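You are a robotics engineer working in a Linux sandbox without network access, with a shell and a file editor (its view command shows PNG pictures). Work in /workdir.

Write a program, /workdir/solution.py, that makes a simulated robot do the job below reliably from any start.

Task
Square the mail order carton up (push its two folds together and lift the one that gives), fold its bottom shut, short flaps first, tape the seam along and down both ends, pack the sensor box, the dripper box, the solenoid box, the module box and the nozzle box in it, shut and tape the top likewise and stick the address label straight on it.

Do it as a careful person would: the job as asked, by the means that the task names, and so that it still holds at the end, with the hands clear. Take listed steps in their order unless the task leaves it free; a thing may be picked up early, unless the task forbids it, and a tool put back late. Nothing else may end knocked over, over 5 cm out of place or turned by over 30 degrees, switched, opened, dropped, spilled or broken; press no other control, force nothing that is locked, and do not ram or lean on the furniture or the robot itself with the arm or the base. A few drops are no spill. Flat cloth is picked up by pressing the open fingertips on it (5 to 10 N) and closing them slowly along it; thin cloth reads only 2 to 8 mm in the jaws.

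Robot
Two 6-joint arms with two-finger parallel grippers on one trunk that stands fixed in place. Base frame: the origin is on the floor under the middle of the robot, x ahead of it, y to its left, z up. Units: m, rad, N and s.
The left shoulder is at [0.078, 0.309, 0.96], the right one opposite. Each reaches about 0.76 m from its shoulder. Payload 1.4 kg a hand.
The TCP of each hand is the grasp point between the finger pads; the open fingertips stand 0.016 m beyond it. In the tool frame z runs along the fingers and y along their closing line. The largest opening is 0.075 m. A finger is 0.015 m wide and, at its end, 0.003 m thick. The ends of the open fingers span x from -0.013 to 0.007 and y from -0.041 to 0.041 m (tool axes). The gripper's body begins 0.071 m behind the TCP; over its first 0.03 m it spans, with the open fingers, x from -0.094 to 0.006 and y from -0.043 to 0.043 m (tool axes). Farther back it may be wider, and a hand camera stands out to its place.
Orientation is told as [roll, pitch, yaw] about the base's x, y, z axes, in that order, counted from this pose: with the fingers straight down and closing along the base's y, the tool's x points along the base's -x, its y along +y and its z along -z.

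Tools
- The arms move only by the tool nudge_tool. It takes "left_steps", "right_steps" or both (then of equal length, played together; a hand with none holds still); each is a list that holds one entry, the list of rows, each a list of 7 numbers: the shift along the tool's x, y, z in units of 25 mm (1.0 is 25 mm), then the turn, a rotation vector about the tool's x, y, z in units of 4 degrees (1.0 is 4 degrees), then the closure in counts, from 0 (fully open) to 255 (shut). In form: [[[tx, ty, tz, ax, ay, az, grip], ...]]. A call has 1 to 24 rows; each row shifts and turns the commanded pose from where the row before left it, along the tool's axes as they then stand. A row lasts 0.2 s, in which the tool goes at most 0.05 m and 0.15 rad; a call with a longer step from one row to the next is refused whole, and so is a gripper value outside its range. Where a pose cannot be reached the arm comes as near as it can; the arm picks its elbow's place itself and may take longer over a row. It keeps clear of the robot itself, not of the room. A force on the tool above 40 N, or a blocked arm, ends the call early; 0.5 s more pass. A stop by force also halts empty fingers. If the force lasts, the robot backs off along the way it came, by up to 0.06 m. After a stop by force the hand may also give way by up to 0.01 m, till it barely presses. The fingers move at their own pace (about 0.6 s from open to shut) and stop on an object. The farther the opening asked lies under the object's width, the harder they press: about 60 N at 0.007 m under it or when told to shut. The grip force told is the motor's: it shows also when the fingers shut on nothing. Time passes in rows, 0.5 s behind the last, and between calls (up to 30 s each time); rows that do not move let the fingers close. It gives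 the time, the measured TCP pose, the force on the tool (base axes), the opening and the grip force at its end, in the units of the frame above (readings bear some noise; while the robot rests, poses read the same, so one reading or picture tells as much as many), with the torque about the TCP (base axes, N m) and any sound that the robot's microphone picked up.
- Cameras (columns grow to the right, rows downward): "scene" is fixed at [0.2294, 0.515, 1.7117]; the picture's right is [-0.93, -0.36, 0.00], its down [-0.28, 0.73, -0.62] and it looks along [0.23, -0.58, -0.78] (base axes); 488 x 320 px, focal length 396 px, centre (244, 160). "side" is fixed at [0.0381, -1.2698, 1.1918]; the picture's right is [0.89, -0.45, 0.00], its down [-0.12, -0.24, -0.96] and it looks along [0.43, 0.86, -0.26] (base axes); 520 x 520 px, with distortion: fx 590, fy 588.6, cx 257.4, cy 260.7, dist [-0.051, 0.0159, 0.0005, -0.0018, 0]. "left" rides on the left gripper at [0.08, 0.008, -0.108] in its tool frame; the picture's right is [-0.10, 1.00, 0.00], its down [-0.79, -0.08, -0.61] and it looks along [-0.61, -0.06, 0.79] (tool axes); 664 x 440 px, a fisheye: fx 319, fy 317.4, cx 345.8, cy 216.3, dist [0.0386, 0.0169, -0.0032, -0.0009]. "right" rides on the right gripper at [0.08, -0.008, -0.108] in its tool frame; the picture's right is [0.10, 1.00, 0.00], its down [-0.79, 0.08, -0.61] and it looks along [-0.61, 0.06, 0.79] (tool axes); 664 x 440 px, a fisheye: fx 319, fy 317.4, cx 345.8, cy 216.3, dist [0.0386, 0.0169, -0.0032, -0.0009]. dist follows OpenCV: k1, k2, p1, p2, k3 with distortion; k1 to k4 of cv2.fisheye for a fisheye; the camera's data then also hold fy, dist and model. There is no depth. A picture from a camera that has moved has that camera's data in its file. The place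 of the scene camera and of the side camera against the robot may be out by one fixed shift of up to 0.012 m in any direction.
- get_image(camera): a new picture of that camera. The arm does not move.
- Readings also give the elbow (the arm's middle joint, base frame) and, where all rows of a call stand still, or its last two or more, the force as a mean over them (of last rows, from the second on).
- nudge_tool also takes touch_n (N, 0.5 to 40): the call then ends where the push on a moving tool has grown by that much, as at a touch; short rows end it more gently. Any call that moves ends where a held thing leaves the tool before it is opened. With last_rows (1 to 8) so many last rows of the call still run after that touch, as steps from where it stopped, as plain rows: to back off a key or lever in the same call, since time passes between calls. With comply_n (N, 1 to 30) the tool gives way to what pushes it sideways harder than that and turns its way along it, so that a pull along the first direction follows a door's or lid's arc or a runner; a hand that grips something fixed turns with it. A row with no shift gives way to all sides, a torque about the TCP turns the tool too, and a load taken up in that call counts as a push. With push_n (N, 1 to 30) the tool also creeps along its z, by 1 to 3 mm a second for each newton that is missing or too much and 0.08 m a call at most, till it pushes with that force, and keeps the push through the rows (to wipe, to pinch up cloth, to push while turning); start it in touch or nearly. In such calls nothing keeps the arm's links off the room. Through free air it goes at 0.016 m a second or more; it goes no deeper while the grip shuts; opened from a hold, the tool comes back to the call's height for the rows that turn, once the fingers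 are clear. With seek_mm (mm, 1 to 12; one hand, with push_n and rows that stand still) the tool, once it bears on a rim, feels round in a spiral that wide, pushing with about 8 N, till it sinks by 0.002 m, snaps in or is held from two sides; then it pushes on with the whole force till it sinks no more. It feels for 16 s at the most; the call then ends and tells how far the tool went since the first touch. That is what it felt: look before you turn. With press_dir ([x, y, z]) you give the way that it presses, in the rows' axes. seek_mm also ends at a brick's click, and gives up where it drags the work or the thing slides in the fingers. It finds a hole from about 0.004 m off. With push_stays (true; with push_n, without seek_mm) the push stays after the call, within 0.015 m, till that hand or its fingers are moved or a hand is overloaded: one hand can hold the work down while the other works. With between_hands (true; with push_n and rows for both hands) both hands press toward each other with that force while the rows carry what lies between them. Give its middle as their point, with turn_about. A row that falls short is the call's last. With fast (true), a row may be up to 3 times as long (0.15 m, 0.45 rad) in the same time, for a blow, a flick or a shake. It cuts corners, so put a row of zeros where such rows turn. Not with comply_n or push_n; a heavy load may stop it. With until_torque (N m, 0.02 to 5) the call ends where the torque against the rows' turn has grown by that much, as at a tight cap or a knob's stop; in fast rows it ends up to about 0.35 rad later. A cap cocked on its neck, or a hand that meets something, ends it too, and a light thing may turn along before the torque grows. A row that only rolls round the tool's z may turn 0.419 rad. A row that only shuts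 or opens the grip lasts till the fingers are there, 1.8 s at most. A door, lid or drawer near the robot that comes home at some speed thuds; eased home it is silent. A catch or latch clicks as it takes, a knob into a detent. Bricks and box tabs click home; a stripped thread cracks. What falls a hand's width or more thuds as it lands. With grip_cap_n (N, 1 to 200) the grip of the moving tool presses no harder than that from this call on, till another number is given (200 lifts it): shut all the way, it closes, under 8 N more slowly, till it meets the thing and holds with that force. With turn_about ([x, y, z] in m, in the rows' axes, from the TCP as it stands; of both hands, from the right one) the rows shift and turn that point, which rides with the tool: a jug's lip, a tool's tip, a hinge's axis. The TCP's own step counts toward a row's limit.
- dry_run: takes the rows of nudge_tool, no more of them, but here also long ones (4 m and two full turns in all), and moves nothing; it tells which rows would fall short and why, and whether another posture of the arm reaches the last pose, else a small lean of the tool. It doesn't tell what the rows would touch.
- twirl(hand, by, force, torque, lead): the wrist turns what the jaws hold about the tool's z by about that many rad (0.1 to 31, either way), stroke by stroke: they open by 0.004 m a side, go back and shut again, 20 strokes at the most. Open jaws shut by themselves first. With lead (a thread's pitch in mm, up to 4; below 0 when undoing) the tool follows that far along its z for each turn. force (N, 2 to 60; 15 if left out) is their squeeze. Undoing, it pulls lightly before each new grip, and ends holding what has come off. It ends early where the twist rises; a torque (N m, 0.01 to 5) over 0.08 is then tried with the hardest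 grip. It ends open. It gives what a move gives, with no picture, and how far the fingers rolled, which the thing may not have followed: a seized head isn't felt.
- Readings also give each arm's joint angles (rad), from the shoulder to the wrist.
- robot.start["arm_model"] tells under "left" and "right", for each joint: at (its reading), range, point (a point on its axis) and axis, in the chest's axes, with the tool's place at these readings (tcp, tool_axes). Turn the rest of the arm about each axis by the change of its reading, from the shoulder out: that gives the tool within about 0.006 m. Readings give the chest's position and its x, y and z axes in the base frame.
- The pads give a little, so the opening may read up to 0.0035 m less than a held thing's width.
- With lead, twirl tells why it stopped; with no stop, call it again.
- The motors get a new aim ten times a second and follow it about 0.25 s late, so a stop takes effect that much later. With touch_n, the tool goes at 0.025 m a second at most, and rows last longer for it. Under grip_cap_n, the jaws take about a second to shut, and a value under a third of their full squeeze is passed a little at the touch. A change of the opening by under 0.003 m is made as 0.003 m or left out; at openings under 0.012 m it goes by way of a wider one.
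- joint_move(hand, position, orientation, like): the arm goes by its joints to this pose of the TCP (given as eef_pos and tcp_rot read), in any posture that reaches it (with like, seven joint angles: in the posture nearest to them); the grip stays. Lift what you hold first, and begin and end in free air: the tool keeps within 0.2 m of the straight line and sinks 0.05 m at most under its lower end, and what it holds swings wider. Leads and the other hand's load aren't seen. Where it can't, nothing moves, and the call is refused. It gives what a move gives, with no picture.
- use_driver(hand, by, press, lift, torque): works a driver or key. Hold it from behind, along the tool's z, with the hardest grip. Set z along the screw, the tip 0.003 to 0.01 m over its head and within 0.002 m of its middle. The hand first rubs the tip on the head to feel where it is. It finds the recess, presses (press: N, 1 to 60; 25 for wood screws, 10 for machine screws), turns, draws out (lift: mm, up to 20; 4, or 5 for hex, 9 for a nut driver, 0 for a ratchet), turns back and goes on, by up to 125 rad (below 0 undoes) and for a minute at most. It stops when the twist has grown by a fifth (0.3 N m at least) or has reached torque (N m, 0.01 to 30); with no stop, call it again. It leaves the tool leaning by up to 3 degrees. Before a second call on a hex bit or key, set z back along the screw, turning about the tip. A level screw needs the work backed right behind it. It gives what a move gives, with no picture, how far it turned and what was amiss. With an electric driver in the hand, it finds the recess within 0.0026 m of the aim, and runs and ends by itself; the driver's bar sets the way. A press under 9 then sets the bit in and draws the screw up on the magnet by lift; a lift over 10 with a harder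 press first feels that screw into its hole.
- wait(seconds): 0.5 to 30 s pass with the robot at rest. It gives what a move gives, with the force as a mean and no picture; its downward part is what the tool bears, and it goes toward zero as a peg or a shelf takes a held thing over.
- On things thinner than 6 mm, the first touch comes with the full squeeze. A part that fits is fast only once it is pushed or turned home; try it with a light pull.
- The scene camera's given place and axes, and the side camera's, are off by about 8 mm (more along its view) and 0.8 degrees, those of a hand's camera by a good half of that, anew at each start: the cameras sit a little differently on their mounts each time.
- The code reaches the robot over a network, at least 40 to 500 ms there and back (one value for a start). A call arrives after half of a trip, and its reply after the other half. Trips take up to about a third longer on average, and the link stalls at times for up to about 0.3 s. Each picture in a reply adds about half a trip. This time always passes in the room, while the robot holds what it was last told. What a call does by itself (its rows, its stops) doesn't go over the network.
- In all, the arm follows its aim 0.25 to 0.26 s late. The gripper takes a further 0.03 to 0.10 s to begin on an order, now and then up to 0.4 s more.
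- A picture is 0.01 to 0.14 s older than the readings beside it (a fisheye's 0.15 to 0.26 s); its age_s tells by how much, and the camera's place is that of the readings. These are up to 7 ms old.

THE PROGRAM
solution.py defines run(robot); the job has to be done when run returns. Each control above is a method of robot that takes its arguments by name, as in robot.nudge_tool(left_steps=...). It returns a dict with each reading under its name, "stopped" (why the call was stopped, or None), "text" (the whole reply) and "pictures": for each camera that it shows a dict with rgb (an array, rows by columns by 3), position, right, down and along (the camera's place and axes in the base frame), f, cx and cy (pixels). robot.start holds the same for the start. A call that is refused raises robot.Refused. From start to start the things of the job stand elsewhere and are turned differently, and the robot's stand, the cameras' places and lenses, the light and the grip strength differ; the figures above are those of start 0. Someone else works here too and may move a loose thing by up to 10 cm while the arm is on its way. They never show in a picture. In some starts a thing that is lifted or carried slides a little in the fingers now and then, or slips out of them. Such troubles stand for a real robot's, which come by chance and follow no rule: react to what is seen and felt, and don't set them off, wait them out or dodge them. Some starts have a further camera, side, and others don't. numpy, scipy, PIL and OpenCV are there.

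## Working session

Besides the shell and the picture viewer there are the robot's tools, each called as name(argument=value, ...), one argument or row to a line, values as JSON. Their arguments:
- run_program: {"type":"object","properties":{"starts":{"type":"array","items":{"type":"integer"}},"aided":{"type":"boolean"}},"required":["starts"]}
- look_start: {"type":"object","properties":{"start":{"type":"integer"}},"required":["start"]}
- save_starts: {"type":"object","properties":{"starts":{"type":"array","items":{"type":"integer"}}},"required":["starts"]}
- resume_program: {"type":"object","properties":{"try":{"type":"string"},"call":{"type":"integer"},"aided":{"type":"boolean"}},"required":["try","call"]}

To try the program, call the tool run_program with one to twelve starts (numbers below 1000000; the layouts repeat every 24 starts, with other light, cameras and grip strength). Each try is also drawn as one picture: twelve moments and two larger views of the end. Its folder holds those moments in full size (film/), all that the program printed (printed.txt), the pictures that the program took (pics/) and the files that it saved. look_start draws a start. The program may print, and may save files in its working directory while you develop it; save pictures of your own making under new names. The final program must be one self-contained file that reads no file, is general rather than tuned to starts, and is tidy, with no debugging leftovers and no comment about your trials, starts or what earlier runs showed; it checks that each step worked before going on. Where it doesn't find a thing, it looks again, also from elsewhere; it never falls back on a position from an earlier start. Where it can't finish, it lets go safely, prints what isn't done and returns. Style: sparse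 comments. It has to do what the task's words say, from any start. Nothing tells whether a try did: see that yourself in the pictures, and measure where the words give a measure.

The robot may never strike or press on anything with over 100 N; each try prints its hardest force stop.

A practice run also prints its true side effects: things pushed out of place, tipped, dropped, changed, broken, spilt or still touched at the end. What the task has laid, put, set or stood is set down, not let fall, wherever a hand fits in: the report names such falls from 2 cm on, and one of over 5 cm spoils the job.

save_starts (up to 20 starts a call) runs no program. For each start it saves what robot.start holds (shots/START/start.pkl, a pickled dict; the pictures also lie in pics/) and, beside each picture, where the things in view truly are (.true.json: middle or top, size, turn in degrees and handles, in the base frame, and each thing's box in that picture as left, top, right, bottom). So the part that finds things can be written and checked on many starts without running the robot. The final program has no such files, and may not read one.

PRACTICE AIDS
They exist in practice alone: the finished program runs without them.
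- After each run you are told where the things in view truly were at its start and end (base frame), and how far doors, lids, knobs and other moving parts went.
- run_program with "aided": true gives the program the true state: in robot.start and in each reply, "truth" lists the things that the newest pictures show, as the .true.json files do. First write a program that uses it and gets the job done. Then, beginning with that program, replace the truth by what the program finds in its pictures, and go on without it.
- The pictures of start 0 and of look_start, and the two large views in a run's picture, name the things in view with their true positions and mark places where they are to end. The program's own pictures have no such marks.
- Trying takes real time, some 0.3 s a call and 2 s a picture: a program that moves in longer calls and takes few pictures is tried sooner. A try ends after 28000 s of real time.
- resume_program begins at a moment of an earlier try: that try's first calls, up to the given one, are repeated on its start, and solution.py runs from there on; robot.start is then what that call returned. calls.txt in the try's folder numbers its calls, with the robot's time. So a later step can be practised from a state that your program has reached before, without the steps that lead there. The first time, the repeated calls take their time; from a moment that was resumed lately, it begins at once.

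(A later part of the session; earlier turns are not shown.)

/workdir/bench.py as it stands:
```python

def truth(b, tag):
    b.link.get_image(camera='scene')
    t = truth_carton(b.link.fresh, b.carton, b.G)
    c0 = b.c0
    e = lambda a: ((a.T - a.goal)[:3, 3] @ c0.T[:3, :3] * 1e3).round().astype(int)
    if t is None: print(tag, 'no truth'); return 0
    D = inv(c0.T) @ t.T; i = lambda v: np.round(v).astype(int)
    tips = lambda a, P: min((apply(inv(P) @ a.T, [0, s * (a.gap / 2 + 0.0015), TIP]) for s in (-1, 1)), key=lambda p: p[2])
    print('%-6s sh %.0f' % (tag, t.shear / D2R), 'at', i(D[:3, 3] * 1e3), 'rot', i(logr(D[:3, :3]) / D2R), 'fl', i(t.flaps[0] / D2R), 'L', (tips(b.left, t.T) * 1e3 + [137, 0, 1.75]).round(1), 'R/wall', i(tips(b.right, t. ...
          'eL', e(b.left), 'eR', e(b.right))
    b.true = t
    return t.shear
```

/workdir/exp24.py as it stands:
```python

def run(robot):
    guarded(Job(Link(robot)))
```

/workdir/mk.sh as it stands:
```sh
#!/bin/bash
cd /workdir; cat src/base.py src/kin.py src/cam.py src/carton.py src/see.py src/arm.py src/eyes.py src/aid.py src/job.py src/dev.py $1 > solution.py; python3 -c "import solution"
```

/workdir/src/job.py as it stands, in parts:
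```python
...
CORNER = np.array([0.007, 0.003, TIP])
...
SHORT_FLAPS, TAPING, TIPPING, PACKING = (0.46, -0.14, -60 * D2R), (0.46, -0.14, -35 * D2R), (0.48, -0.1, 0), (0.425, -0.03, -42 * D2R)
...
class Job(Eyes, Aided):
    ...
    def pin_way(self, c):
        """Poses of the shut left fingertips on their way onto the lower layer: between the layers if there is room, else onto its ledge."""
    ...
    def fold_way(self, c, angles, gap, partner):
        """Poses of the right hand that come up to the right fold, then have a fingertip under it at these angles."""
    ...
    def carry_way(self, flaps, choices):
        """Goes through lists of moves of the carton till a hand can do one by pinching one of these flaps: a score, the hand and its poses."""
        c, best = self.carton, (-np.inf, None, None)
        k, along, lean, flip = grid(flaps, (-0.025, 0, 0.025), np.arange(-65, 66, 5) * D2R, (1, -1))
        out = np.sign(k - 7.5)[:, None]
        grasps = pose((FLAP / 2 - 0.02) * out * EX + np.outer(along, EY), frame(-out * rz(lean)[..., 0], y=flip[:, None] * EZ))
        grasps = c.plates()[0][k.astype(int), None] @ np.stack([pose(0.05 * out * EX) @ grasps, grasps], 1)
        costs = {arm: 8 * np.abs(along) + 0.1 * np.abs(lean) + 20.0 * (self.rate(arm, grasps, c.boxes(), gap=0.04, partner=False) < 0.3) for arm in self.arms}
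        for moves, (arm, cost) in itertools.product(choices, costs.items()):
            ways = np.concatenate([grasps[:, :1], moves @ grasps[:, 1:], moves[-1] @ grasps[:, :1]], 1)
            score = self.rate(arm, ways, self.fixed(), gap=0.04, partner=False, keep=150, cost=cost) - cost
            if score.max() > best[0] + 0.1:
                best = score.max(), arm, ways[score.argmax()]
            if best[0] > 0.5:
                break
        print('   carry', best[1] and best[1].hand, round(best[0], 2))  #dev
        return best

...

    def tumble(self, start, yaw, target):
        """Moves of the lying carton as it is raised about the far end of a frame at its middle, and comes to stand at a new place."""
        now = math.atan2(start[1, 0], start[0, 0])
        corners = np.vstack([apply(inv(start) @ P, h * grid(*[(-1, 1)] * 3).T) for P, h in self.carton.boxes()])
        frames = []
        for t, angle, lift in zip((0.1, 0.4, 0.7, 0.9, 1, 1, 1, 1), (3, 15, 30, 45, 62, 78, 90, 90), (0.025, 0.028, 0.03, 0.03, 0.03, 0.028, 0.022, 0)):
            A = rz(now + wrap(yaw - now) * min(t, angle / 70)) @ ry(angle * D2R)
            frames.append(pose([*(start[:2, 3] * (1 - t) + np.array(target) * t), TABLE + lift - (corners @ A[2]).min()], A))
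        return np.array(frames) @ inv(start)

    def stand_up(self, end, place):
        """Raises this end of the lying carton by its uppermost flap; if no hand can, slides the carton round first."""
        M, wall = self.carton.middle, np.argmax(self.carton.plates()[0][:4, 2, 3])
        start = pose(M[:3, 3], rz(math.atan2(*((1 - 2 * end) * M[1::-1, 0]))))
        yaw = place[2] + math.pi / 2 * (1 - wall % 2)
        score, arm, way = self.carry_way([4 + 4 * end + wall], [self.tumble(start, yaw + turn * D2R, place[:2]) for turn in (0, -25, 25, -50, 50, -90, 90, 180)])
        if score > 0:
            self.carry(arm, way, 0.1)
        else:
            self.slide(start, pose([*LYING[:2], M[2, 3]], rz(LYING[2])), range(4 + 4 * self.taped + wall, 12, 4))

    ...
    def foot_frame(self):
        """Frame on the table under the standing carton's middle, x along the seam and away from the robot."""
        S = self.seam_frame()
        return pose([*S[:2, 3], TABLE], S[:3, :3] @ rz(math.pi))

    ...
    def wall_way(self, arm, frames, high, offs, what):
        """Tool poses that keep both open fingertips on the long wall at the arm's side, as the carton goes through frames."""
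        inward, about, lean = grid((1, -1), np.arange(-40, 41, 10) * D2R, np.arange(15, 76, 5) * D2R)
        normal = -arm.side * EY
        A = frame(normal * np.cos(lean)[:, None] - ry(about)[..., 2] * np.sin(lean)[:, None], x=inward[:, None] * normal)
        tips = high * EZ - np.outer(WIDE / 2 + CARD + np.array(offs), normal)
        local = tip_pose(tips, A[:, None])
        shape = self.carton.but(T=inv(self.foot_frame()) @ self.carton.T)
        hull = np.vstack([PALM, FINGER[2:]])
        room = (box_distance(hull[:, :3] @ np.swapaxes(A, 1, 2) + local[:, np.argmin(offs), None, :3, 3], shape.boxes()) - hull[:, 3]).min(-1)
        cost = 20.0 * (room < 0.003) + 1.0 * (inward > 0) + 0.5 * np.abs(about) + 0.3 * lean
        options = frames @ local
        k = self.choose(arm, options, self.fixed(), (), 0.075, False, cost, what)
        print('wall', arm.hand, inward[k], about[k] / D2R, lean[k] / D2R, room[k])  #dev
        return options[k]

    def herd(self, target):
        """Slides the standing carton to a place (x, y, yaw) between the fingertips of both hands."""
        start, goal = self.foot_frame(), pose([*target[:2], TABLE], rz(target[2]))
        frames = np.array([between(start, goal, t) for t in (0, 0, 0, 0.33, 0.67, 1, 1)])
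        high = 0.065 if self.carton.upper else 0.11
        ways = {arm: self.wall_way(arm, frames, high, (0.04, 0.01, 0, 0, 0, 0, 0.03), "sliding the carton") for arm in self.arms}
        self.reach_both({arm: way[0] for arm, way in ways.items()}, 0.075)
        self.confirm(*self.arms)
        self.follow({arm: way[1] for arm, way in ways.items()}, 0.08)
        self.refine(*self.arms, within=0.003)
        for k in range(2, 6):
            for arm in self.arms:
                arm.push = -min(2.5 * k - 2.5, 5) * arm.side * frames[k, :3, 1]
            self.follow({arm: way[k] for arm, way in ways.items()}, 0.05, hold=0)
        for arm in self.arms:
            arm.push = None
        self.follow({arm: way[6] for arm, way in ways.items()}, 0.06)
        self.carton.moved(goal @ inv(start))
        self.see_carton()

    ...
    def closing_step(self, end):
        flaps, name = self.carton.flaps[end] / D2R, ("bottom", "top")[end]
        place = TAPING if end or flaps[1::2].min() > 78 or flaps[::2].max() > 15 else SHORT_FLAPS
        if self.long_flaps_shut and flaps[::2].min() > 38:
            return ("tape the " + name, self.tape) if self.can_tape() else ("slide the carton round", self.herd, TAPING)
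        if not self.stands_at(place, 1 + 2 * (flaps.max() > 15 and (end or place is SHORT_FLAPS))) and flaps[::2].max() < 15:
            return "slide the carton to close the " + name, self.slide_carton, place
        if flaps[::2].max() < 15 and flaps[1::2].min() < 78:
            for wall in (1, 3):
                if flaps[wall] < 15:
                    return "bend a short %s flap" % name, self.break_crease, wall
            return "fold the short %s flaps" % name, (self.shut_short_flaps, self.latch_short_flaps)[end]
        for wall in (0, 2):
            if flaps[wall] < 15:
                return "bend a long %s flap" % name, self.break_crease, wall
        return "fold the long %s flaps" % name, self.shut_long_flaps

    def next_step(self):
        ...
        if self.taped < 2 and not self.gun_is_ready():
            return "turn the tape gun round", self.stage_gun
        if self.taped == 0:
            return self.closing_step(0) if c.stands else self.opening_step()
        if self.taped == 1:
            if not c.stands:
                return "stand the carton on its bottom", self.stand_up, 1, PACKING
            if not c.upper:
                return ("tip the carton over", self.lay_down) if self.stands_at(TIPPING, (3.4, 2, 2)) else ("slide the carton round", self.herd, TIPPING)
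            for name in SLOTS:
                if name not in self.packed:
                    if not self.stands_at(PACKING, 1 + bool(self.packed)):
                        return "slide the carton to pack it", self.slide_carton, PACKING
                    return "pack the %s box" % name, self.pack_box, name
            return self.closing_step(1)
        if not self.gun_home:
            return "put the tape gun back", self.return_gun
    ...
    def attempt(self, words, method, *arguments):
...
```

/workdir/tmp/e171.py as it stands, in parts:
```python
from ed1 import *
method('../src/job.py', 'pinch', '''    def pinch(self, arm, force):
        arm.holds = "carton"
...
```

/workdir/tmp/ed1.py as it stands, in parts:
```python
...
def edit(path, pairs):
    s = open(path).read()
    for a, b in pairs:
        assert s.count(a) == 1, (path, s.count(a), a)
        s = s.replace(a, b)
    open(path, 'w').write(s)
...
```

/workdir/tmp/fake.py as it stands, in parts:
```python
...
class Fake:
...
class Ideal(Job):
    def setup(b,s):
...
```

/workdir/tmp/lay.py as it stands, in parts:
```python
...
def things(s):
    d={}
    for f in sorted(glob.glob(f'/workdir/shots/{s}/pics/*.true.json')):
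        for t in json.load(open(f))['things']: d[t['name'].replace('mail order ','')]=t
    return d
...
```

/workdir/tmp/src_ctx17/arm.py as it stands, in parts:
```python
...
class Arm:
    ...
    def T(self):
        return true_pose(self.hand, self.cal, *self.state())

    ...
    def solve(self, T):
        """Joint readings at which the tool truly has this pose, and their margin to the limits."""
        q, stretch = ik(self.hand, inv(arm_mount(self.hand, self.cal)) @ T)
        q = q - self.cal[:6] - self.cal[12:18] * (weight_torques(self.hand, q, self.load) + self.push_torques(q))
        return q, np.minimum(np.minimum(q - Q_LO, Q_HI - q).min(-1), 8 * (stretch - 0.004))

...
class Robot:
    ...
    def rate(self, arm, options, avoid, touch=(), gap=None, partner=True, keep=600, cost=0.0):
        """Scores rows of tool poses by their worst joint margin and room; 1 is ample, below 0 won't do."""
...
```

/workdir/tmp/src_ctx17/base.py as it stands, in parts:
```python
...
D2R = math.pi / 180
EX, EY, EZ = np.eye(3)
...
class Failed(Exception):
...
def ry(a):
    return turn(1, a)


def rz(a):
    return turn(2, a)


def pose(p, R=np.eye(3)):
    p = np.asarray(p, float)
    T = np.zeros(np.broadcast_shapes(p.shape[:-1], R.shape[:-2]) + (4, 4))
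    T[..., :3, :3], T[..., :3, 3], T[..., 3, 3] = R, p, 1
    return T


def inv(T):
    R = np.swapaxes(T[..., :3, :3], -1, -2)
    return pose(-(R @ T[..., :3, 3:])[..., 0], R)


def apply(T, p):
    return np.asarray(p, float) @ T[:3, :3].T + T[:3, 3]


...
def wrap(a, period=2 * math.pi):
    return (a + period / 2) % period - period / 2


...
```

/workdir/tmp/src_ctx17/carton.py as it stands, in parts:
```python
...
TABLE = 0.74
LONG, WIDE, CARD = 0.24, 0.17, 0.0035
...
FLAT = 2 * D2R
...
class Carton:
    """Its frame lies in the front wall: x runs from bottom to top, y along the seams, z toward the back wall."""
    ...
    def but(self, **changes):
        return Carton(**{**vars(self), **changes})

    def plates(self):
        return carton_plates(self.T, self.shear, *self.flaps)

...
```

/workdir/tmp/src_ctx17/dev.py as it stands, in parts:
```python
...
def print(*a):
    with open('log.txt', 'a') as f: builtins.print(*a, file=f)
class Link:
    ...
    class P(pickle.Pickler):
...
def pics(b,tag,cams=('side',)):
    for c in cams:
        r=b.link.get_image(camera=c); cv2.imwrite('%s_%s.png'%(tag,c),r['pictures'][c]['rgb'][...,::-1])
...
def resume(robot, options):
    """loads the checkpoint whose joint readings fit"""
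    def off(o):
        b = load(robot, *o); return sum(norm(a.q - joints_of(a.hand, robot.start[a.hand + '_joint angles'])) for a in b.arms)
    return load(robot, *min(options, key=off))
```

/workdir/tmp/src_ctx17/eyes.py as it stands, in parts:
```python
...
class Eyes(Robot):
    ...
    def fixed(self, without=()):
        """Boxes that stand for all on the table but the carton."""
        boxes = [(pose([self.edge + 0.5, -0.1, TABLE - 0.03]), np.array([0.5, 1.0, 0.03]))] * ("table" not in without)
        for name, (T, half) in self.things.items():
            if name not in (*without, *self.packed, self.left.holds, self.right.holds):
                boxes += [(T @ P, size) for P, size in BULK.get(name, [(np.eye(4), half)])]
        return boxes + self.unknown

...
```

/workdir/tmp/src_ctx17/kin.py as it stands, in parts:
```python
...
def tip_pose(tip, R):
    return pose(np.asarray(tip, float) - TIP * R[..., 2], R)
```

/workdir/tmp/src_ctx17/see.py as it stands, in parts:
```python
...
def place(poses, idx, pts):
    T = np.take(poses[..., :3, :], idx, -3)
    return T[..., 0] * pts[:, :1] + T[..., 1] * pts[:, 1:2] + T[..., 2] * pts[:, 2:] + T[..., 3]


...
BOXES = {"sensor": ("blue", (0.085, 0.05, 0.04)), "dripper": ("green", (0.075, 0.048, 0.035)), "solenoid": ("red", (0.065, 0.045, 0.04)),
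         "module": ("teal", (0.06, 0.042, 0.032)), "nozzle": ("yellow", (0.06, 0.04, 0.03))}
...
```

```bash
cd /workdir/tmp && cat > e172.py <<'EOF'
from ed1 import *
edit('../src/job.py', [
("""        for moves, (arm, cost) in itertools.product(choices, costs.items()):
            ways = np.concatenate([grasps[:, :1], moves @ grasps[:, 1:], moves[-1] @ grasps[:, :1]], 1)
            score = self.rate(arm, ways, self.fixed(), gap=0.04, partner=False, keep=150, cost=cost) - cost
            if score.max() > best[0] + 0.1:
                best = score.max(), arm, ways[score.argmax()]
            if best[0] > 0.5:
                break
        print('   carry', best[1] and best[1].hand, round(best[0], 2))  #dev
""", """        for moves in choices:
            for arm, cost in costs.items():
                ways = np.concatenate([grasps[:, :1], moves @ grasps[:, 1:], moves[-1] @ grasps[:, :1]], 1)
                score = self.rate(arm, ways, self.fixed(), gap=0.04, partner=False, keep=150, cost=cost) - cost
                if score.max() > best[0] + 0.1:
                    best = score.max(), arm, ways[score.argmax()]
                    self.pick = [m is moves for m in choices].index(True)  #dev
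            if best[0] > 0.25:
                break
        print('   carry', best[1].hand, round(best[0], 2), self.pick)  #dev
"""),
("def tumble(self, start, yaw, target):", "def tumble(self, start, turn, target):"),
("""        now = math.atan2(start[1, 0], start[0, 0])
        corners""", "        corners"),
("A = rz(now + wrap(yaw - now) * min(t, angle / 70)) @ ry(angle * D2R)", "A = start[:3, :3] @ rz(turn * min(t, angle / 70)) @ ry(angle * D2R)"),
("""        start = pose(M[:3, 3], rz(math.atan2(*((1 - 2 * end) * M[1::-1, 0]))))
        yaw = place[2] + math.pi / 2 * (1 - wall % 2)
        score, arm, way = self.carry_way([4 + 4 * end + wall], [self.tumble(start, yaw + turn * D2R, place[:2]) for turn in (0, -25, 25, -50, 50, -90, 90, 180)])
""", """        heading = math.atan2(*((1 - 2 * end) * M[1::-1, 0]))
        start, turn = pose(M[:3, 3], rz(heading)), wrap(place[2] + math.pi / 2 * (1 - wall % 2) - heading, math.pi)
        score, arm, way = self.carry_way([4 + 4 * end + wall], [self.tumble(start, turn + more * D2R, place[:2]) for more in (0, -25, 25, -50, 50, -90, 90)])
"""),
])
EOF
python3 e172.py; cd ..; ./mk.sh exp24.py; cat > tmp/map17.py <<'EOF'
from fake import *
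from builtins import print as P
import time
class M(Ideal):
    def choose(b,arm,options,avoid,touch=(),gap=None,partner=True,cost=0.0,what=''):
        score=b.rate(arm,options,avoid,touch,gap,partner,cost=cost); k=np.argmax(score+2*np.minimum(score-0.1,0)-cost-10*(score<-0.3)); b.sc.append(score[k]); return k
    def carry_way(b,*a):
        r=super().carry_way(*a); b.cw.append('%s%d:%.1f'%(r[1].hand[0],b.pick,max(r[0],-1))); return r
    def carry(b,*a,**k): raise Failed('x')
def scores(b,c):
    b.sc=[]; b.cw=[]; L,R=b.arms
    for sh,gap,top,n in ((FLAT,0.075,38,5),(0.24,0,135,9)):
        d=c.but(shear=sh); R.point=CORNER-0.0405*(gap>0)*EY; pin=b.pin_way(d); b.fold_way(d,np.linspace(sh,top*D2R,n),gap,L.solve(pin[-1])[0])
    b.carton=c.but(shear=math.pi/2)
    try: b.stand_up(0,(0.455,-0.12,-62*D2R))
    except Failed: pass
    return np.array(b.sc).round(1), b.cw
if __name__=='__main__':
    for s in map(int,sys.argv[1:]):
        b=M(Link(Fake(s))); b.setup(s); c=b.carton; t=time.time()
        b.things={k:v for k,v in b.things.items() if k not in BOXES}
        P(s,c.T[:2,3].round(2),round(math.atan2(c.T[1,0],c.T[0,0])/D2R),'edge %.2f'%b.edge,*scores(b,c),flush=True)
EOF
(python3 tmp/map17.py $(seq 0 11) > tmp/a.txt 2>&1 & python3 tmp/map17.py $(seq 12 23) > tmp/b.txt 2>&1; wait); cat tmp/a.txt tmp/b.txt
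```

```text
0 [ 0.53 -0.2 ] 0 edge 0.34 [1. 1. 1. 1.] ['l0:-1.0', 'l0:-1.0']
1 [ 0.48 -0.2 ] 5 edge 0.29 [1.  1.  0.1 0.1] ['r3:-1.0', 'l0:-1.0']
2 [ 0.5  -0.17] 8 edge 0.31 [ 1.   0.3  0.5 -0. ] ['r2:-1.0', 'l0:-1.0']
3 [ 0.53 -0.24] 0 edge 0.32 [1.  1.  0.8 0.7] ['l0:-1.0', 'l0:-1.0']
4 [ 0.46 -0.24] 18 edge 0.34 [ 1.   0.3 -0.8  0.1] ['r2:-1.0', 'l0:-1.0']
5 [ 0.53 -0.21] -11 edge 0.31 [1. 1. 1. 1.] ['l0:0.2']
6 [ 0.46 -0.13] 31 edge 0.30 [ 1.  -0.2 -0.2 -0.5] ['r3:-1.0', 'l3:-1.0']
7 [ 0.4  -0.12] 15 edge 0.26 [-1.1  0.9 -3.   1. ] ['r3:-1.0', 'l3:-1.0']
8 [ 0.37 -0.13] 10 edge 0.25 [-3.4  1.  -4.   0.9] ['l0:-1.0', 'l3:-1.0']
9 [ 0.5  -0.16] -26 edge 0.24 [1.  0.7 0.9 0.9] ['l0:-1.0', 'l0:-1.0']
10 [ 0.53 -0.22] 8 edge 0.26 [ 1.   0.9  0.6 -0.2] ['r2:-1.0', 'l0:-1.0']
11 [ 0.46 -0.1 ] -3 edge 0.31 [ 1.   1.  -0.4  0.9] ['l0:-1.0', 'l0:-1.0']
12 [ 0.47 -0.06] 13 edge 0.25 [ 1.   1.   0.2 -0.2] ['r4:-1.0', 'l0:-1.0']
13 [ 0.48 -0.1 ] 0 edge 0.30 [1.  1.  0.  0.3] ['r6:-1.0', 'l0:-1.0']
14 [ 0.53 -0.2 ] 0 edge 0.36 [1. 1. 1. 1.] ['l0:-1.0', 'l0:-1.0']
15 [ 0.48 -0.14] 0 edge 0.29 [1.  1.  0.  0.1] ['r6:-1.0', 'l0:-1.0']
16 [ 0.48 -0.04] 0 edge 0.30 [1.  1.  0.  0.8] ['r6:-1.0', 'l0:-1.0']
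17 [ 0.48 -0.2 ] 0 edge 0.31 [1. 1. 0. 0.] ['l0:-1.0', 'l0:-1.0']
18 [ 0.47 -0.14] 13 edge 0.30 [1.  1.  0.1 0.3] ['r3:-1.0', 'l0:-1.0']
19 [ 0.41 -0.22] -3 edge 0.24 [-1.1  1.  -2.7  1. ] ['r1:-1.0', 'l0:-1.0']
20 [ 0.48 -0.22] 1 edge 0.34 [1.  1.  0.2 0.1] ['r3:-1.0', 'l0:-1.0']
21 [ 0.5  -0.22] 8 edge 0.31 [1.  1.  0.4 0.1] ['r2:-1.0', 'l0:-1.0']
22 [ 0.5  -0.27] 7 edge 0.29 [ 0.9  1.  -0.1  0.6] ['r3:-1.0', 'l0:-1.0']
23 [ 0.37 -0.18] 18 edge 0.25 [-3.2  1.  -3.8 -1.3] ['l0:-1.0', 'l3:-1.0']
```

```bash
cd /workdir/tmp && grep -n "wall_way\|self.herd" ../src/job.py && cat > e173.py <<'EOF'
from ed1 import *
edit('../src/job.py', [
("""        tips = high * EZ - np.outer(WIDE / 2 + CARD + np.array(offs), normal)
        local = tip_pose(tips, A[:, None])
        shape = self.carton.but(T=inv(self.foot_frame()) @ self.carton.T)
""", """        shape = self.carton.but(T=inv(frames[0]) @ self.carton.T)
        walls = shape.plates()[0][:4]
        wall = walls[np.argmin(walls[:, :3, 3] @ normal)]
        far = (high * EZ - wall[:3, 3]) @ wall[:3, 2] / (normal @ wall[:3, 2]) + CARD / 2
        local = tip_pose(high * EZ - np.outer(far + np.array(offs), normal), A[:, None])
"""),
("on the long wall at the arm's side", "on the wall at the arm's side"),
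('''    def herd(self, target):
        """Slides the standing carton to a place (x, y, yaw) between the fingertips of both hands."""
        start, goal = self.foot_frame(), pose([*target[:2], TABLE], rz(target[2]))
''', '''    def herd(self, start, target):
        """Slides the carton between the fingertips of both hands, so that a frame under its middle comes to a place (x, y, yaw)."""
        goal = pose([*target[:2], TABLE], rz(target[2]))
'''),
("high = 0.065 if self.carton.upper else 0.11", "high = 0.11 if self.carton.stands and not self.carton.upper else 0.065"),
("self.herd, TAPING", "self.herd, self.foot_frame(), TAPING"),
("self.herd, TIPPING", "self.herd, self.foot_frame(), TIPPING"),
])
EOF
python3 e173.py; cd ..; ./mk.sh exp24.py; cat > tmp/map18.py <<'EOF'
from map17 import *
M.slide=lambda *a: None
b=M(Link(Fake(0))); b.setup(0); b.things={}; b.edge=0.24
end=int(sys.argv[1])
for yaw in (-90,-70,-50,-35,-25,-15,-5):
    P('end',end,'yaw',yaw)
    for x in (0.46,0.5,0.54,0.58,0.62):
        b.cw=[]
        for y in (-0.32,-0.27,-0.22,-0.17,-0.12):
            b.carton=Carton(pose([x,y,TABLE+CARD/2],rz(yaw*D2R+end*math.pi)),math.pi/2,taped=end)
            try: b.stand_up(end,PACKING if end else (0.455,-0.12,-62*D2R))
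            except Failed: pass
        P(x,*(w if float(w[3:])>-0.5 else '   .  ' for w in b.cw),flush=True)
EOF
(python3 tmp/map18.py 0 > tmp/a.txt 2>&1 & python3 tmp/map18.py 1 > tmp/b.txt 2>&1; wait); paste tmp/a.txt tmp/b.txt
```

```text
413:    def wall_way(self, arm, frames, high, offs, what):
434:        ways = {arm: self.wall_way(arm, frames, high, (0.04, 0.01, 0, 0, 0, 0, 0.03), "sliding the carton") for arm in self.arms}
939:            self.herd(max(places, key=lambda place: min(self.label_pick(place)[0], 0.6) - norm(place - TAPING)))
1050:            return ("tape the " + name, self.tape) if self.can_tape() else ("slide the carton round", self.herd, TAPING)
1087:                return ("tip the carton over", self.lay_down) if self.stands_at(TIPPING, (3.4, 2, 2)) else ("slide the carton round", self.herd, TIPPING)
end 0 yaw -90	end 1 yaw -90
0.46 l0:0.9 l0:0.8 l0:0.3 r4:0.0    .  	0.46 l0:1.0 l0:1.0 l0:1.0 l0:0.8 l0:0.6
0.5 l0:0.9 l0:0.9 l0:0.8 l0:0.4 l0:0.2	0.5 l0:1.0 l0:1.0 l0:1.0 l0:1.0 l0:1.0
0.54 l0:0.9 l0:0.9 l0:0.9 l0:0.9 l0:0.7	0.54 l0:1.0 l0:1.0 l0:1.0 l0:1.0 l0:1.0
0.58 l0:0.9 l0:0.9 l0:0.9 l0:0.9 l0:0.9	0.58 l0:1.0 l0:1.0 l0:1.0 l0:1.0 l0:1.0
0.62 l0:0.9 l0:0.9 l0:0.9 l0:0.9 l0:0.9	0.62 l0:0.9 l0:0.9 l0:1.0 l0:1.0 l0:1.0
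end 0 yaw -70	end 1 yaw -70
0.46 l0:0.3 r6:0.2 r4:0.3 r4:0.4    .  	0.46 l0:1.0 l0:0.4 r4:0.3 r4:0.4    .  
0.5 l0:0.9 l0:0.9 l0:0.3 r4:0.9 r4:0.9	0.5 l0:1.0 l0:0.9 l0:0.4 r2:0.9 r2:0.9
0.54 l0:0.9 l0:0.9 l0:0.7 r4:0.9 r4:0.9	0.54 l0:1.0 l0:1.0 l0:0.9 l0:0.5 l0:0.3
0.58 l0:0.9 l0:0.9 l0:0.9 l0:0.7 l0:0.3	0.58 l0:1.0 l0:1.0 l0:1.0 l0:1.0 l0:0.8
0.62 l0:0.9 l0:0.9 l0:0.9 l0:0.9 l0:0.8	0.62 l0:1.0 l0:1.0 l0:1.0 l0:1.0 l0:1.0
end 0 yaw -50	end 1 yaw -50
0.46 l0:0.7 l0:0.7 l0:0.3    .      .  	0.46    .      .      .      .      .  
0.5 l0:0.7 l0:0.7 l0:0.6 l0:0.3 r5:0.4	0.5 l0:0.7 l0:0.4 r6:0.4 r6:0.4 r6:0.4
0.54 l0:0.7 l0:0.7 l0:0.6 l0:0.3 l2:0.4	0.54 l0:1.0 l0:1.0 l0:0.8 l0:0.3 r2:0.5
0.58 l0:0.7 l0:0.7 l0:0.4 l0:0.3 l2:0.4	0.58 l0:1.0 l0:1.0 l0:0.9 l0:0.9 l0:0.5
0.62 l2:0.7 l0:0.7 l0:0.3 l2:0.7 l2:0.3	0.62 l0:1.0 l0:1.0 l0:1.0 l0:0.9 l0:0.7
end 0 yaw -35	end 1 yaw -35
0.46 l0:0.7 l0:0.4    .      .      .  	0.46 l0:0.9 l0:0.5    .      .      .  
0.5 l0:0.7 l0:0.7 l0:0.3    .      .  	0.5 l0:0.9 l0:0.8 l0:0.3    .      .  
0.54 l0:0.7 l0:0.7 l0:0.7 l0:0.4 l0:0.1	0.54 l0:1.0 l0:1.0 l0:0.7 l0:0.4 r5:0.3
0.58 l0:0.7 l0:0.7 l0:0.7 l0:0.7 l0:0.5	0.58 l0:1.0 l0:1.0 l0:0.9 l0:0.8 l0:0.5
0.62 l0:0.7 l0:0.7 l0:0.7 l0:0.7 l0:0.7	0.62 l0:1.0 l0:1.0 l0:1.0 l0:0.9 l0:0.9
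end 0 yaw -25	end 1 yaw -25
0.46 l0:0.7 l0:0.3    .      .      .  	0.46 l0:0.7 l0:0.3    .      .      .  
0.5 l0:0.7 l0:0.6 l0:0.3    .      .  	0.5 l0:0.9 l0:0.9 l0:0.3    .      .  
0.54 l0:0.7 l0:0.7 l0:0.5 l0:0.0    .  	0.54 l0:0.9 l0:0.9 l0:0.7 l0:0.0    .  
0.58 l0:0.7 l0:0.7 l0:0.7 l0:0.5 l0:0.2	0.58 l0:1.0 l0:1.0 l0:1.0 l0:0.6 r5:0.5
0.62 l0:0.7 l0:0.7 l0:0.7 l0:0.7 l0:0.7	0.62 l0:1.0 l0:1.0 l0:1.0 l0:0.9 l0:0.7
end 0 yaw -15	end 1 yaw -15
0.46    .      .      .      .      .  	0.46    .      .      .      .      .  
0.5 l0:0.7 l0:0.6 l0:0.1    .      .  	0.5 l0:0.7 l0:0.6 l0:0.1    .      .  
0.54 l0:0.7 l0:0.7 l0:0.4 l0:0.2    .  	0.54 l0:0.9 l0:0.9 l0:0.9 l0:0.2    .  
0.58 l0:0.7 l0:0.7 l0:0.7 l0:0.3    .  	0.58 l0:0.9 l0:0.9 l0:0.9 l0:0.8 l0:0.3
0.62 l0:0.7 l0:0.7 l0:0.7 l0:0.7 l0:0.4	0.62 l0:1.0 l0:1.0 l0:1.0 l0:1.0 l0:0.8
end 0 yaw -5	end 1 yaw -5
0.46    .      .      .      .      .  	0.46    .      .      .      .      .  
0.5    .      .      .      .      .  	0.5    .      .      .      .      .  
0.54 l0:0.7 l0:0.7 l0:0.7 l0:0.0    .  	0.54 l0:0.7 l0:0.7 l0:0.7 l0:0.0 l3:-0.4
0.58 l0:0.7 l0:0.7 l0:0.7 l0:0.5 l0:0.3	0.58 l0:0.9 l0:0.9 l0:0.9 l0:0.9 l0:0.5
0.62 l0:0.7 l0:0.7 l0:0.7 l0:0.7 l0:0.3	0.62 l0:0.9 l0:1.0 l0:1.0 l0:1.0 l0:1.0
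```

```bash
cd /workdir && for s in 1 6 7 8; do echo S$s; grep -h "^flat\|   plan\|^Couldn" runs/076_start$s/log.txt | cut -c1-120 | head -24; done
```

```text
S1
   plan 0.549 -0.25 -15.0 room [0.011]
flat [ 0.476 -0.203] -0.04 0.04 -20.0
   plan 0.549 -0.254 -16.0 room [0.011]
flat [ 0.477 -0.208] -0.04 0.04 -20.0
   plan 0.561 -0.246 -19.0 room [0.011]
flat [ 0.475 -0.215] -0.02 0.05 -24.0
   plan 0.566 -0.249 -15.0 room [0.011]
flat [ 0.476 -0.22 ] -0.02 0.06 -20.0
   plan 0.562 -0.246 -20.0 room [0.009]
flat [ 0.478 -0.235] 0.0 0.05 -24.0
   plan 0.554 -0.256 -14.0 room [0.011]
flat [ 0.508 -0.229] -0.02 0.03 -12.0
   plan 0.555 -0.257 -14.0 room [0.011]
flat [ 0.508 -0.23 ] -0.02 0.03 -12.0
   plan 0.569 -0.241 -18.0 room [0.006]
flat [ 0.507 -0.23 ] 0.0 0.04 -16.0
   plan 0.565 -0.258 -15.0 room [0.011]
flat [ 0.57  -0.238] -0.02 0.0 0.0
   plan 0.564 -0.258 -15.0 room [0.011]
flat [ 0.569 -0.238] -0.02 0.0 0.0
   plan 0.563 -0.257 -15.0 room [0.011]
S6
   plan 0.599 -0.188 6.0 room [0.026]
flat [ 0.468 -0.129] -0.1 0.05 -24.0
   plan 0.604 -0.194 4.0 room [0.03]
flat [ 0.532 -0.235] 0.02 0.05 -24.0
   plan 0.589 -0.191 8.0 room [0.028]
flat [ 0.523 -0.212] 0.0 0.04 -20.0
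   plan 0.592 -0.188 7.0 room [0.026]
Couldn't square the carton up: the carton slides away
   plan 0.61 -0.185 4.0 room [0.022]
Couldn't square the carton up: the carton slides away
   plan 0.625 -0.186 2.0 room [0.021]
Couldn't square the carton up: the carton slides away
   plan 0.639 -0.187 0.0 room [0.034]
S7
   plan 0.555 -0.21 -16.0 room [0.035]
flat [ 0.402 -0.113] -0.1 0.08 -32.0
   plan 0.568 -0.193 -16.0 room [0.025]
flat [ 0.423 -0.194] 0.0 0.1 -32.0
Couldn't push the flat carton into reach: a move was stopped
   plan 0.564 -0.189 -12.0 room [0.035]
flat [ 0.424 -0.194] 0.0 0.1 -27.999999999999996
   plan 0.557 -0.181 -9.0 room [0.047]
Couldn't square the carton up: the carton slides away
   plan 0.573 -0.182 -11.0 room [0.033]
Couldn't stand the carton up: the left arm has no posture for standing the carton up
Couldn't stand the carton up: the left arm has no posture for standing the carton up
Couldn't stand the carton up: the left arm has no posture for standing the carton up
Couldn't stand the carton up: the left arm has no posture for standing the carton up
Couldn't stand the carton up: the left arm has no posture for standing the carton up
Couldn't stand the carton up: the left arm has no posture for standing the carton up
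Couldn't stand the carton up: the left arm has no posture for standing the carton up
Couldn't stand the carton up: the left arm has no posture for standing the carton up
Couldn't stand the carton up: the left arm has no posture for standing the carton up
S8
   plan 0.559 -0.205 -18.0 room [0.042]
flat [ 0.359 -0.134] -0.06 0.15 -27.999999999999996
   plan 0.561 -0.207 -18.0 room [0.04]
flat [ 0.372 -0.194] 0.0 0.15 -27.999999999999996
   plan 0.567 -0.203 -18.0 room [0.034]
```

```bash
cd /workdir && grep -n "push the flat" runs/076_start1/log.txt | head -3; sed -i 's/self.herd(max(places/self.herd(self.foot_frame(), max(places/' src/job.py; cat > exp35.py <<'EOF'

def run(robot):
    b = resume(robot, [(76, 1, CK)])
    b.c0 = b.carton.but(); L = b.left
    follow = b.follow
    def slow(ways, speed=0.12, **k):
        if L not in ways or len(ways) > 1 or L.goal[2, 3] > 0.82 or L.gap > 0.01: return follow(ways, speed, **k)
        for i, T in enumerate(np.reshape(ways[L], (-1, 4, 4))):
            follow({L: T}, speed, **k); truth(b, 'w%d' % i); print('      tip', L.tip, 'goal', apply(L.goal, L.point), L.force, 'z', L.T[:3, 2], 'x', L.T[:3, 0])
            if b.link.n % 3 == 0: pics(b, 'n%d' % b.link.n, ('left',))
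    b.follow = slow
    b.aid_step = lambda w: None
    b.attempt('push', b.place_flat, -0.04, 0, 0)
EOF
CK=$(grep "push the flat" runs/076_start1/log.txt | head -1 | sed 's/^\[\([0-9]*\).*/\1/'); sed -i "s/CK/'$CK'/" exp35.py; ./mk.sh "bench.py exp35.py"; grep -n "def follow" -A42 src/arm.py; grep -n "def refine" -A22 src/arm.py
```

```text
45:[159 249s] == push the flat carton into reach
50:[175 272s] == push the flat carton into reach
55:[187 286s] == push the flat carton into reach
233:    def follow(self, ways, speed=0.12, hold=1, grips=None):
234-        """Moves through tool poses on straight lines; two hands go through their lists in step."""
235-        ways = {arm: [arm.goal, *np.reshape(w, (-1, 4, 4))] for arm, w in ways.items()}
236-        poses = {arm: [] for arm in ways}
237-        for i in range(1, max(len(w) for w in ways.values())):
238-            legs = {arm: (w[min(i, len(w)) - 1], w[min(i, len(w) - 1)]) for arm, w in ways.items()}
239-            n = max(1, *(math.ceil(max(d, a / 4) / speed / 0.2 - 0.1) for d, a in (apart(*g) for g in legs.values())))
240-            for arm, (A, B) in legs.items():
241-                poses[arm] += [between(A, B, (k + 1) / n) for k in range(n)]
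242-        paths = {}
243-        for arm, w in poses.items():
244-            paths[arm], margin = arm.solve(np.array(w))
245-            if margin.min() < -0.2:
246-                raise Failed("a pose is out of the %s arm's reach" % arm.hand)
247-            if margin.min() < 0: print('   reach', arm.hand, margin.min().round(2), paths[arm][margin.argmin()])  #dev
248-        for arm, w in ways.items():
249-            arm.goal = w[-1]
250-        return self.play(paths, hold, grips)
251-
252-    def settle(self, *arms, hold=2):
253-        """Takes up what is left between the tools and their goals."""
254-        return self.play({arm: [arm.solve(arm.goal)[0]] for arm in arms}, hold)
255-
256-    def realign(self, arm):
257-        """Clears what the motors' aim has strayed by."""
258-        print('   astray', self.link.n, arm.hand, np.round(apart(fk(arm.hand, arm.wanted), fk(arm.hand, arm.q)), 3), arm.wanted - arm.q, arm.force)  #dev
259-        goal = arm.goal
260-        self.sync(arm)
261-        arm.goal = goal
262-
263-    def refine(self, *arms, within=0.0015):
264-        """Brings tools that touch nothing close to their goals."""
265-        for _ in range(3):
266-            arms = [arm for arm in arms if arm.miss > within]
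267-            if not arms:
268-                break
269-            for arm in arms:
270-                if arm.astray:
271-                    self.realign(arm)
272-                else:
273-                    arm.learn(0.8)
274-            self.settle(*arms, hold=1)
275-
263:    def refine(self, *arms, within=0.0015):
264-        """Brings tools that touch nothing close to their goals."""
265-        for _ in range(3):
266-            arms = [arm for arm in arms if arm.miss > within]
267-            if not arms:
268-                break
269-            for arm in arms:
270-                if arm.astray:
271-                    self.realign(arm)
272-                else:
273-                    arm.learn(0.8)
274-            self.settle(*arms, hold=1)
275-
276-    def jaws(self, gaps, **options):
277-        for arm, gap in gaps.items():
278-            arm.grip = closure(gap)
279-        self.read(self.link.nudge_tool(**{a.hand + "_steps": [[[0.0] * 6 + [a.grip]] * 2] for a in gaps}, **options))
280-
281-    def rooms(self, arm, q, avoid, touch=(), gap=None, partner=True):
282-        """Room between each sphere of the arm and the boxes to avoid, those that its fingertips may touch, and the other arm."""
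283-        centres, radii = arm.body(q, gap)
284-        far = box_distance(centres, avoid)
285-        if len(avoid):
```

resume_program(
  try="076_start1",
  call=159,
  aided=true,
)

```text
start 1: the program ran to its end; ended at 273 s after 27 calls; force stops 0; side effects: none; picture: runs/084_start1/film.png
truly, at the start (base frame, m): mail order carton middle [0.48, -0.203, 0.742], turned -85.0 degrees; sensor box middle [0.508, 0.08, 0.76], turned 154.0 degrees; mail order carton inside top [0.435, -0.207, 0.828], turned -85.0 degrees; dripper box middle [0.369, 0.018, 0.757], turned 35.0 degrees; solenoid box middle [0.466, -0.02, 0.76], turned -9.0 degrees; module box middle [0.463, 0.249, 0.756], turned 141.0 degrees; nozzle box middle [0.623, 0.074, 0.755], turned 87.0 degrees; address label middle [0.678, -0.041, 0.815], turned -84.0 degrees; mail order carton left bottom flap middle [0.387, -0.175, 0.749], turned to 0.0 degrees (shut 90.0, open 0.0); mail order carton front bottom flap middle [0.386, -0.211, 0.742], turned to 0.0 degrees (shut 90.0, open 0.0); mail order carton back bottom flap middle [0.4, -0.38, 0.752], turned to 0.0 degrees (shut 90.0, open 0.0); mail order carton left wall middle [0.477, -0.168, 0.749], turned to 2.0 degrees (shut 90.0, open 0.0); mail order carton right bottom flap middle [0.406, -0.415, 0.745], turned to -0.0 degrees (shut 90.0, open 0.0); mail order carton back wall middle [0.493, -0.373, 0.752], turned to 178.0 degrees (shut 90.0, open 0.0); mail order carton right wall middle [0.496, -0.408, 0.745], turned to 2.0 degrees (shut 90.0, open 0.0); mail order carton left top flap middle [0.567, -0.161, 0.749], turned to 0.0 degrees (shut 90.0, open 0.0)
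truly, at the end (base frame, m): mail order carton middle [0.482, -0.21, 0.742], turned -86.0 degrees; sensor box middle [0.35, 0.322, 0.76], turned -175.0 degrees; mail order carton inside top [0.437, -0.213, 0.828], turned -86.0 degrees; dripper box middle [0.608, 0.351, 0.757], turned -175.0 degrees; solenoid box middle [0.576, 0.249, 0.76], turned -5.0 degrees; module box middle [0.463, 0.249, 0.756], turned 141.0 degrees; nozzle box middle [0.477, 0.35, 0.755], turned 160.0 degrees; address label middle [0.678, -0.041, 0.815], turned -84.0 degrees; mail order carton left wall middle [0.48, -0.175, 0.749], turned to 2.0 degrees (shut 90.0, open 0.0); mail order carton left top flap middle [0.569, -0.169, 0.749], turned to 0.0 degrees (shut 90.0, open 0.0); mail order carton front top flap middle [0.575, -0.204, 0.742], turned to 0.0 degrees (shut 90.0, open 0.0); mail order carton back bottom flap middle [0.399, -0.386, 0.752], turned to 0.0 degrees (shut 90.0, open 0.0); mail order carton left bottom flap middle [0.39, -0.181, 0.749], turned to 0.0 degrees (shut 90.0, open 0.0); mail order carton right bottom flap middle [0.406, -0.421, 0.745], turned to -0.0 degrees (shut 90.0, open 0.0); mail order carton front bottom flap middle [0.388, -0.217, 0.742], turned to 0.0 degrees (shut 90.0, open 0.0); mail order carton back wall middle [0.493, -0.38, 0.752], turned to 178.0 degrees (shut 90.0, open 0.0)
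truly, parts that move: mail order carton left bottom flap turns from 90 (shut) to 0 (open) degrees: 0 at the start, 0 to 0 on the way, 0 at the end; mail order carton front bottom flap turns from 90 (shut) to 0 (open) degrees: 0 at the start, 0 to 0 on the way, 0 at the end; mail order carton back bottom flap turns from 90 (shut) to 0 (open) degrees: 0 at the start, 0 to 0 on the way, 0 at the end; mail order carton left wall turns from 90 (shut) to 0 (open) degrees: 2 at the start, 2 to 2 on the way, 2 at the end; mail order carton right bottom flap turns from 90 (shut) to 0 (open) degrees: -0 at the start, -0 to -0 on the way, -0 at the end; mail order carton back wall turns from 90 (shut) to 0 (open) degrees: 178 at the start, 178 to 178 on the way, 178 at the end; mail order carton right wall turns from 90 (shut) to 0 (open) degrees: 2 at the start, 2 to 2 on the way, 2 at the end; mail order carton left top flap turns from 90 (shut) to 0 (open) degrees: 0 at the start, 0 to 0 on the way, 0 at the end
```

```bash
cd /workdir && cut -c1-200 runs/084_start1/log.txt; ls runs/084_start1/*.png
```

```text
flat [ 0.476 -0.203] -0.04 0 0.0
      [160] TEXT left joints allow a turn about the tool's z of: [0.349, -3.665]
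  [163] confirm lies 0.483 -0.288 yaw 5 sh 2 fl [0 0 0 0] [0 0 0 0] | share 0.95 err 1 mm 0.2 deg sh 0 [0 0 0 0]
w0     sh 2 at [0 0 1] rot [0 0 0] fl [0 0 0 0] L [138.8 141.8   6.9] R/wall [-172 -346   54] eL [ 3 -1  5] eR [ 5  3 -6]
      tip [ 0.468 -0.063  0.748] goal [ 0.465 -0.062  0.743] [-3.6  4.6  2.2] z [ 0.039 -0.505 -0.862] x [ 0.837  0.488 -0.248]
w0     sh 2 at [0 0 1] rot [0 0 0] fl [0 0 0 0] L [138.7 118.1   6.2] R/wall [-172 -346   55] eL [ 2 -4  4] eR [ 5  3 -5]
      tip [ 0.469 -0.086  0.747] goal [ 0.467 -0.082  0.743] [-5.4  4.6  2. ] z [ 0.042 -0.516 -0.856] x [ 0.841  0.481 -0.249]
w1     sh 2 at [ 1 -5  1] rot [ 0  0 -1] fl [0 0 0 0] L [137.2 100.8   8.8] R/wall [-167 -343   55] eL [ 3 -7  7] eR [ 5  3 -5]
      tip [ 0.472 -0.108  0.75 ] goal [ 0.468 -0.102  0.743] [-5.9  5.7  2.3] z [ 0.047 -0.518 -0.854] x [ 0.843  0.479 -0.244]
w2     sh 2 at [ 2 -8  1] rot [ 0  0 -1] fl [0 0 0 0] L [137.2  86.1   8.1] R/wall [-165 -341   55] eL [ 4 -4  6] eR [ 5  3 -5]
      tip [ 0.474 -0.126  0.749] goal [ 0.47  -0.122  0.743] [-5.7  6.4  1.6] z [ 0.05  -0.514 -0.856] x [ 0.841  0.484 -0.242]
w0     sh 2 at [ 2 -7  1] rot [ 0  0 -1] fl [0 0 0 0] L [135.5  88.2  10.4] R/wall [-167 -341   55] eL [ 6 -6  8] eR [ 5  3 -5]
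      tip [ 0.472 -0.123  0.752] goal [ 0.465 -0.118  0.743] [ 6.3 -5.4 -2.1] z [ 0.048 -0.513 -0.857] x [ 0.84   0.485 -0.243]
w0     sh 2 at [ 2 -7  1] rot [ 0  0 -1] fl [0 0 0 0] L [139.3 100.9  42.1] R/wall [-167 -341   56] eL [ 5 -9 13] eR [ 5  3 -5]
      tip [ 0.475 -0.11   0.783] goal [ 0.468 -0.102  0.77 ] [ 4.1 -4.8 -1.7] z [ 0.061 -0.52  -0.852] x [ 0.844  0.483 -0.234]
      [183] TEXT right joints allow a turn about the tool's z of: [2.793, -1.571]
  [186] see lies 0.484 -0.295 yaw 4 sh 2 fl [0 0 0 0] [0 0 0 0] | share 0.91 err 1 mm 0.2 deg sh 0 [0 0 0 0]
runs/084_start1/film.png
runs/084_start1/n165_left.png
runs/084_start1/n171_left.png
runs/084_start1/n174_left.png
runs/084_start1/n177_left.png
runs/084_start1/n180_left.png
```

```bash
cd /workdir && ./mk.sh exp24.py && cat > tmp/map19.py <<'EOF'
from map17 import *
M.slide=lambda *a: None
b=M(Link(Fake(0))); b.setup(0); b.things={}; b.edge=0.24
for yaw in map(int,sys.argv[1:]):
    P('yaw',yaw)
    for x in (0.49,0.52,0.55,0.58,0.61,0.64):
        out=[]
        for r in (0.66,0.68,0.70,0.72,0.74,0.76):
            s,cw=scores(b,Carton(pose([x,0.3-math.sqrt(r*r-(x-0.06)**2),TABLE+CARD/2],rz(yaw*D2R))))
            out.append(''.join(str(int(np.clip(v*10,0,9))) if v>0 else '-' for v in [*s,float(cw[0][3:])]))
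        P(x,*out,flush=True)
EOF
(python3 tmp/map19.py -30 -22 -15 > tmp/a.txt 2>&1 & python3 tmp/map19.py -8 0 7 > tmp/b.txt 2>&1; wait); paste tmp/a.txt tmp/b.txt
```

```text
yaw -30	yaw -8
0.49 9999- 99992 99994 99996 99997 39997	0.49 9999- 9999- 9999- 9999- 9999- 1989-
0.52 9999- 99992 99994 99997 99997 19997	0.52 9999- 9999- 99992 99993 99995 29996
0.55 99991 99993 99995 99997 79997 -9997	0.55 99992 99993 99995 99997 99997 39997
0.58 99993 99995 99997 99997 49997 -9997	0.58 9999- 99993 99994 99997 99997 49997
0.61 99994 99996 99997 79997 -9997 -9997	0.61 99995 99993 99993 99996 99997 49997
0.64 99996 99996 99997 49997 -9997 -9997	0.64 99998 99993 99993 99996 99997 49987
yaw -22	yaw 0
0.49 9999- 9999- 99993 99996 99997 49997	0.49 9999- 9999- 9999- 9999- 5978- -927-
0.52 9999- 99993 99993 99996 99997 49997	0.52 9999- 9999- 9999- 9996- 7988- -938-
0.55 9999- 99992 99994 99996 99997 49997	0.55 9999- 99993 99996 99977 89977 -9727
0.58 9999- 99993 99994 99997 99997 29997	0.58 99993 99993 99996 99977 99967 19857
0.61 99998 99993 99995 99997 89997 19997	0.61 99995 99993 99995 99977 99957 39917
0.64 99994 99996 99997 99997 59997 -9997	0.64 99999 99993 99994 99977 99927 49927
yaw -15	yaw 7
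0.49 9999- 9999- 9999- 9999- 99992 49993	0.49 9999- 9999- 9996- 8958- -913- -9-7-
0.52 9999- 9999- 99994 99997 99997 49997	0.52 9998- 9996- 9997- 9983- 1933- -9-9-
0.55 9999- 99993 99993 99996 99997 49997	0.55 9999- 9996- 9997- 9991- 4961- -9111
0.58 9999- 99993 99993 99996 99997 49997	0.58 99973 99965 99927 99917 69817 -9337
0.61 99995 99993 99994 99996 99997 49997	0.61 99973 99964 99927 999-7 899-7 -96-7
0.64 99995 99993 99995 99997 99997 39997	0.64 99973 99913 99926 999-7 999-7 198-7
```

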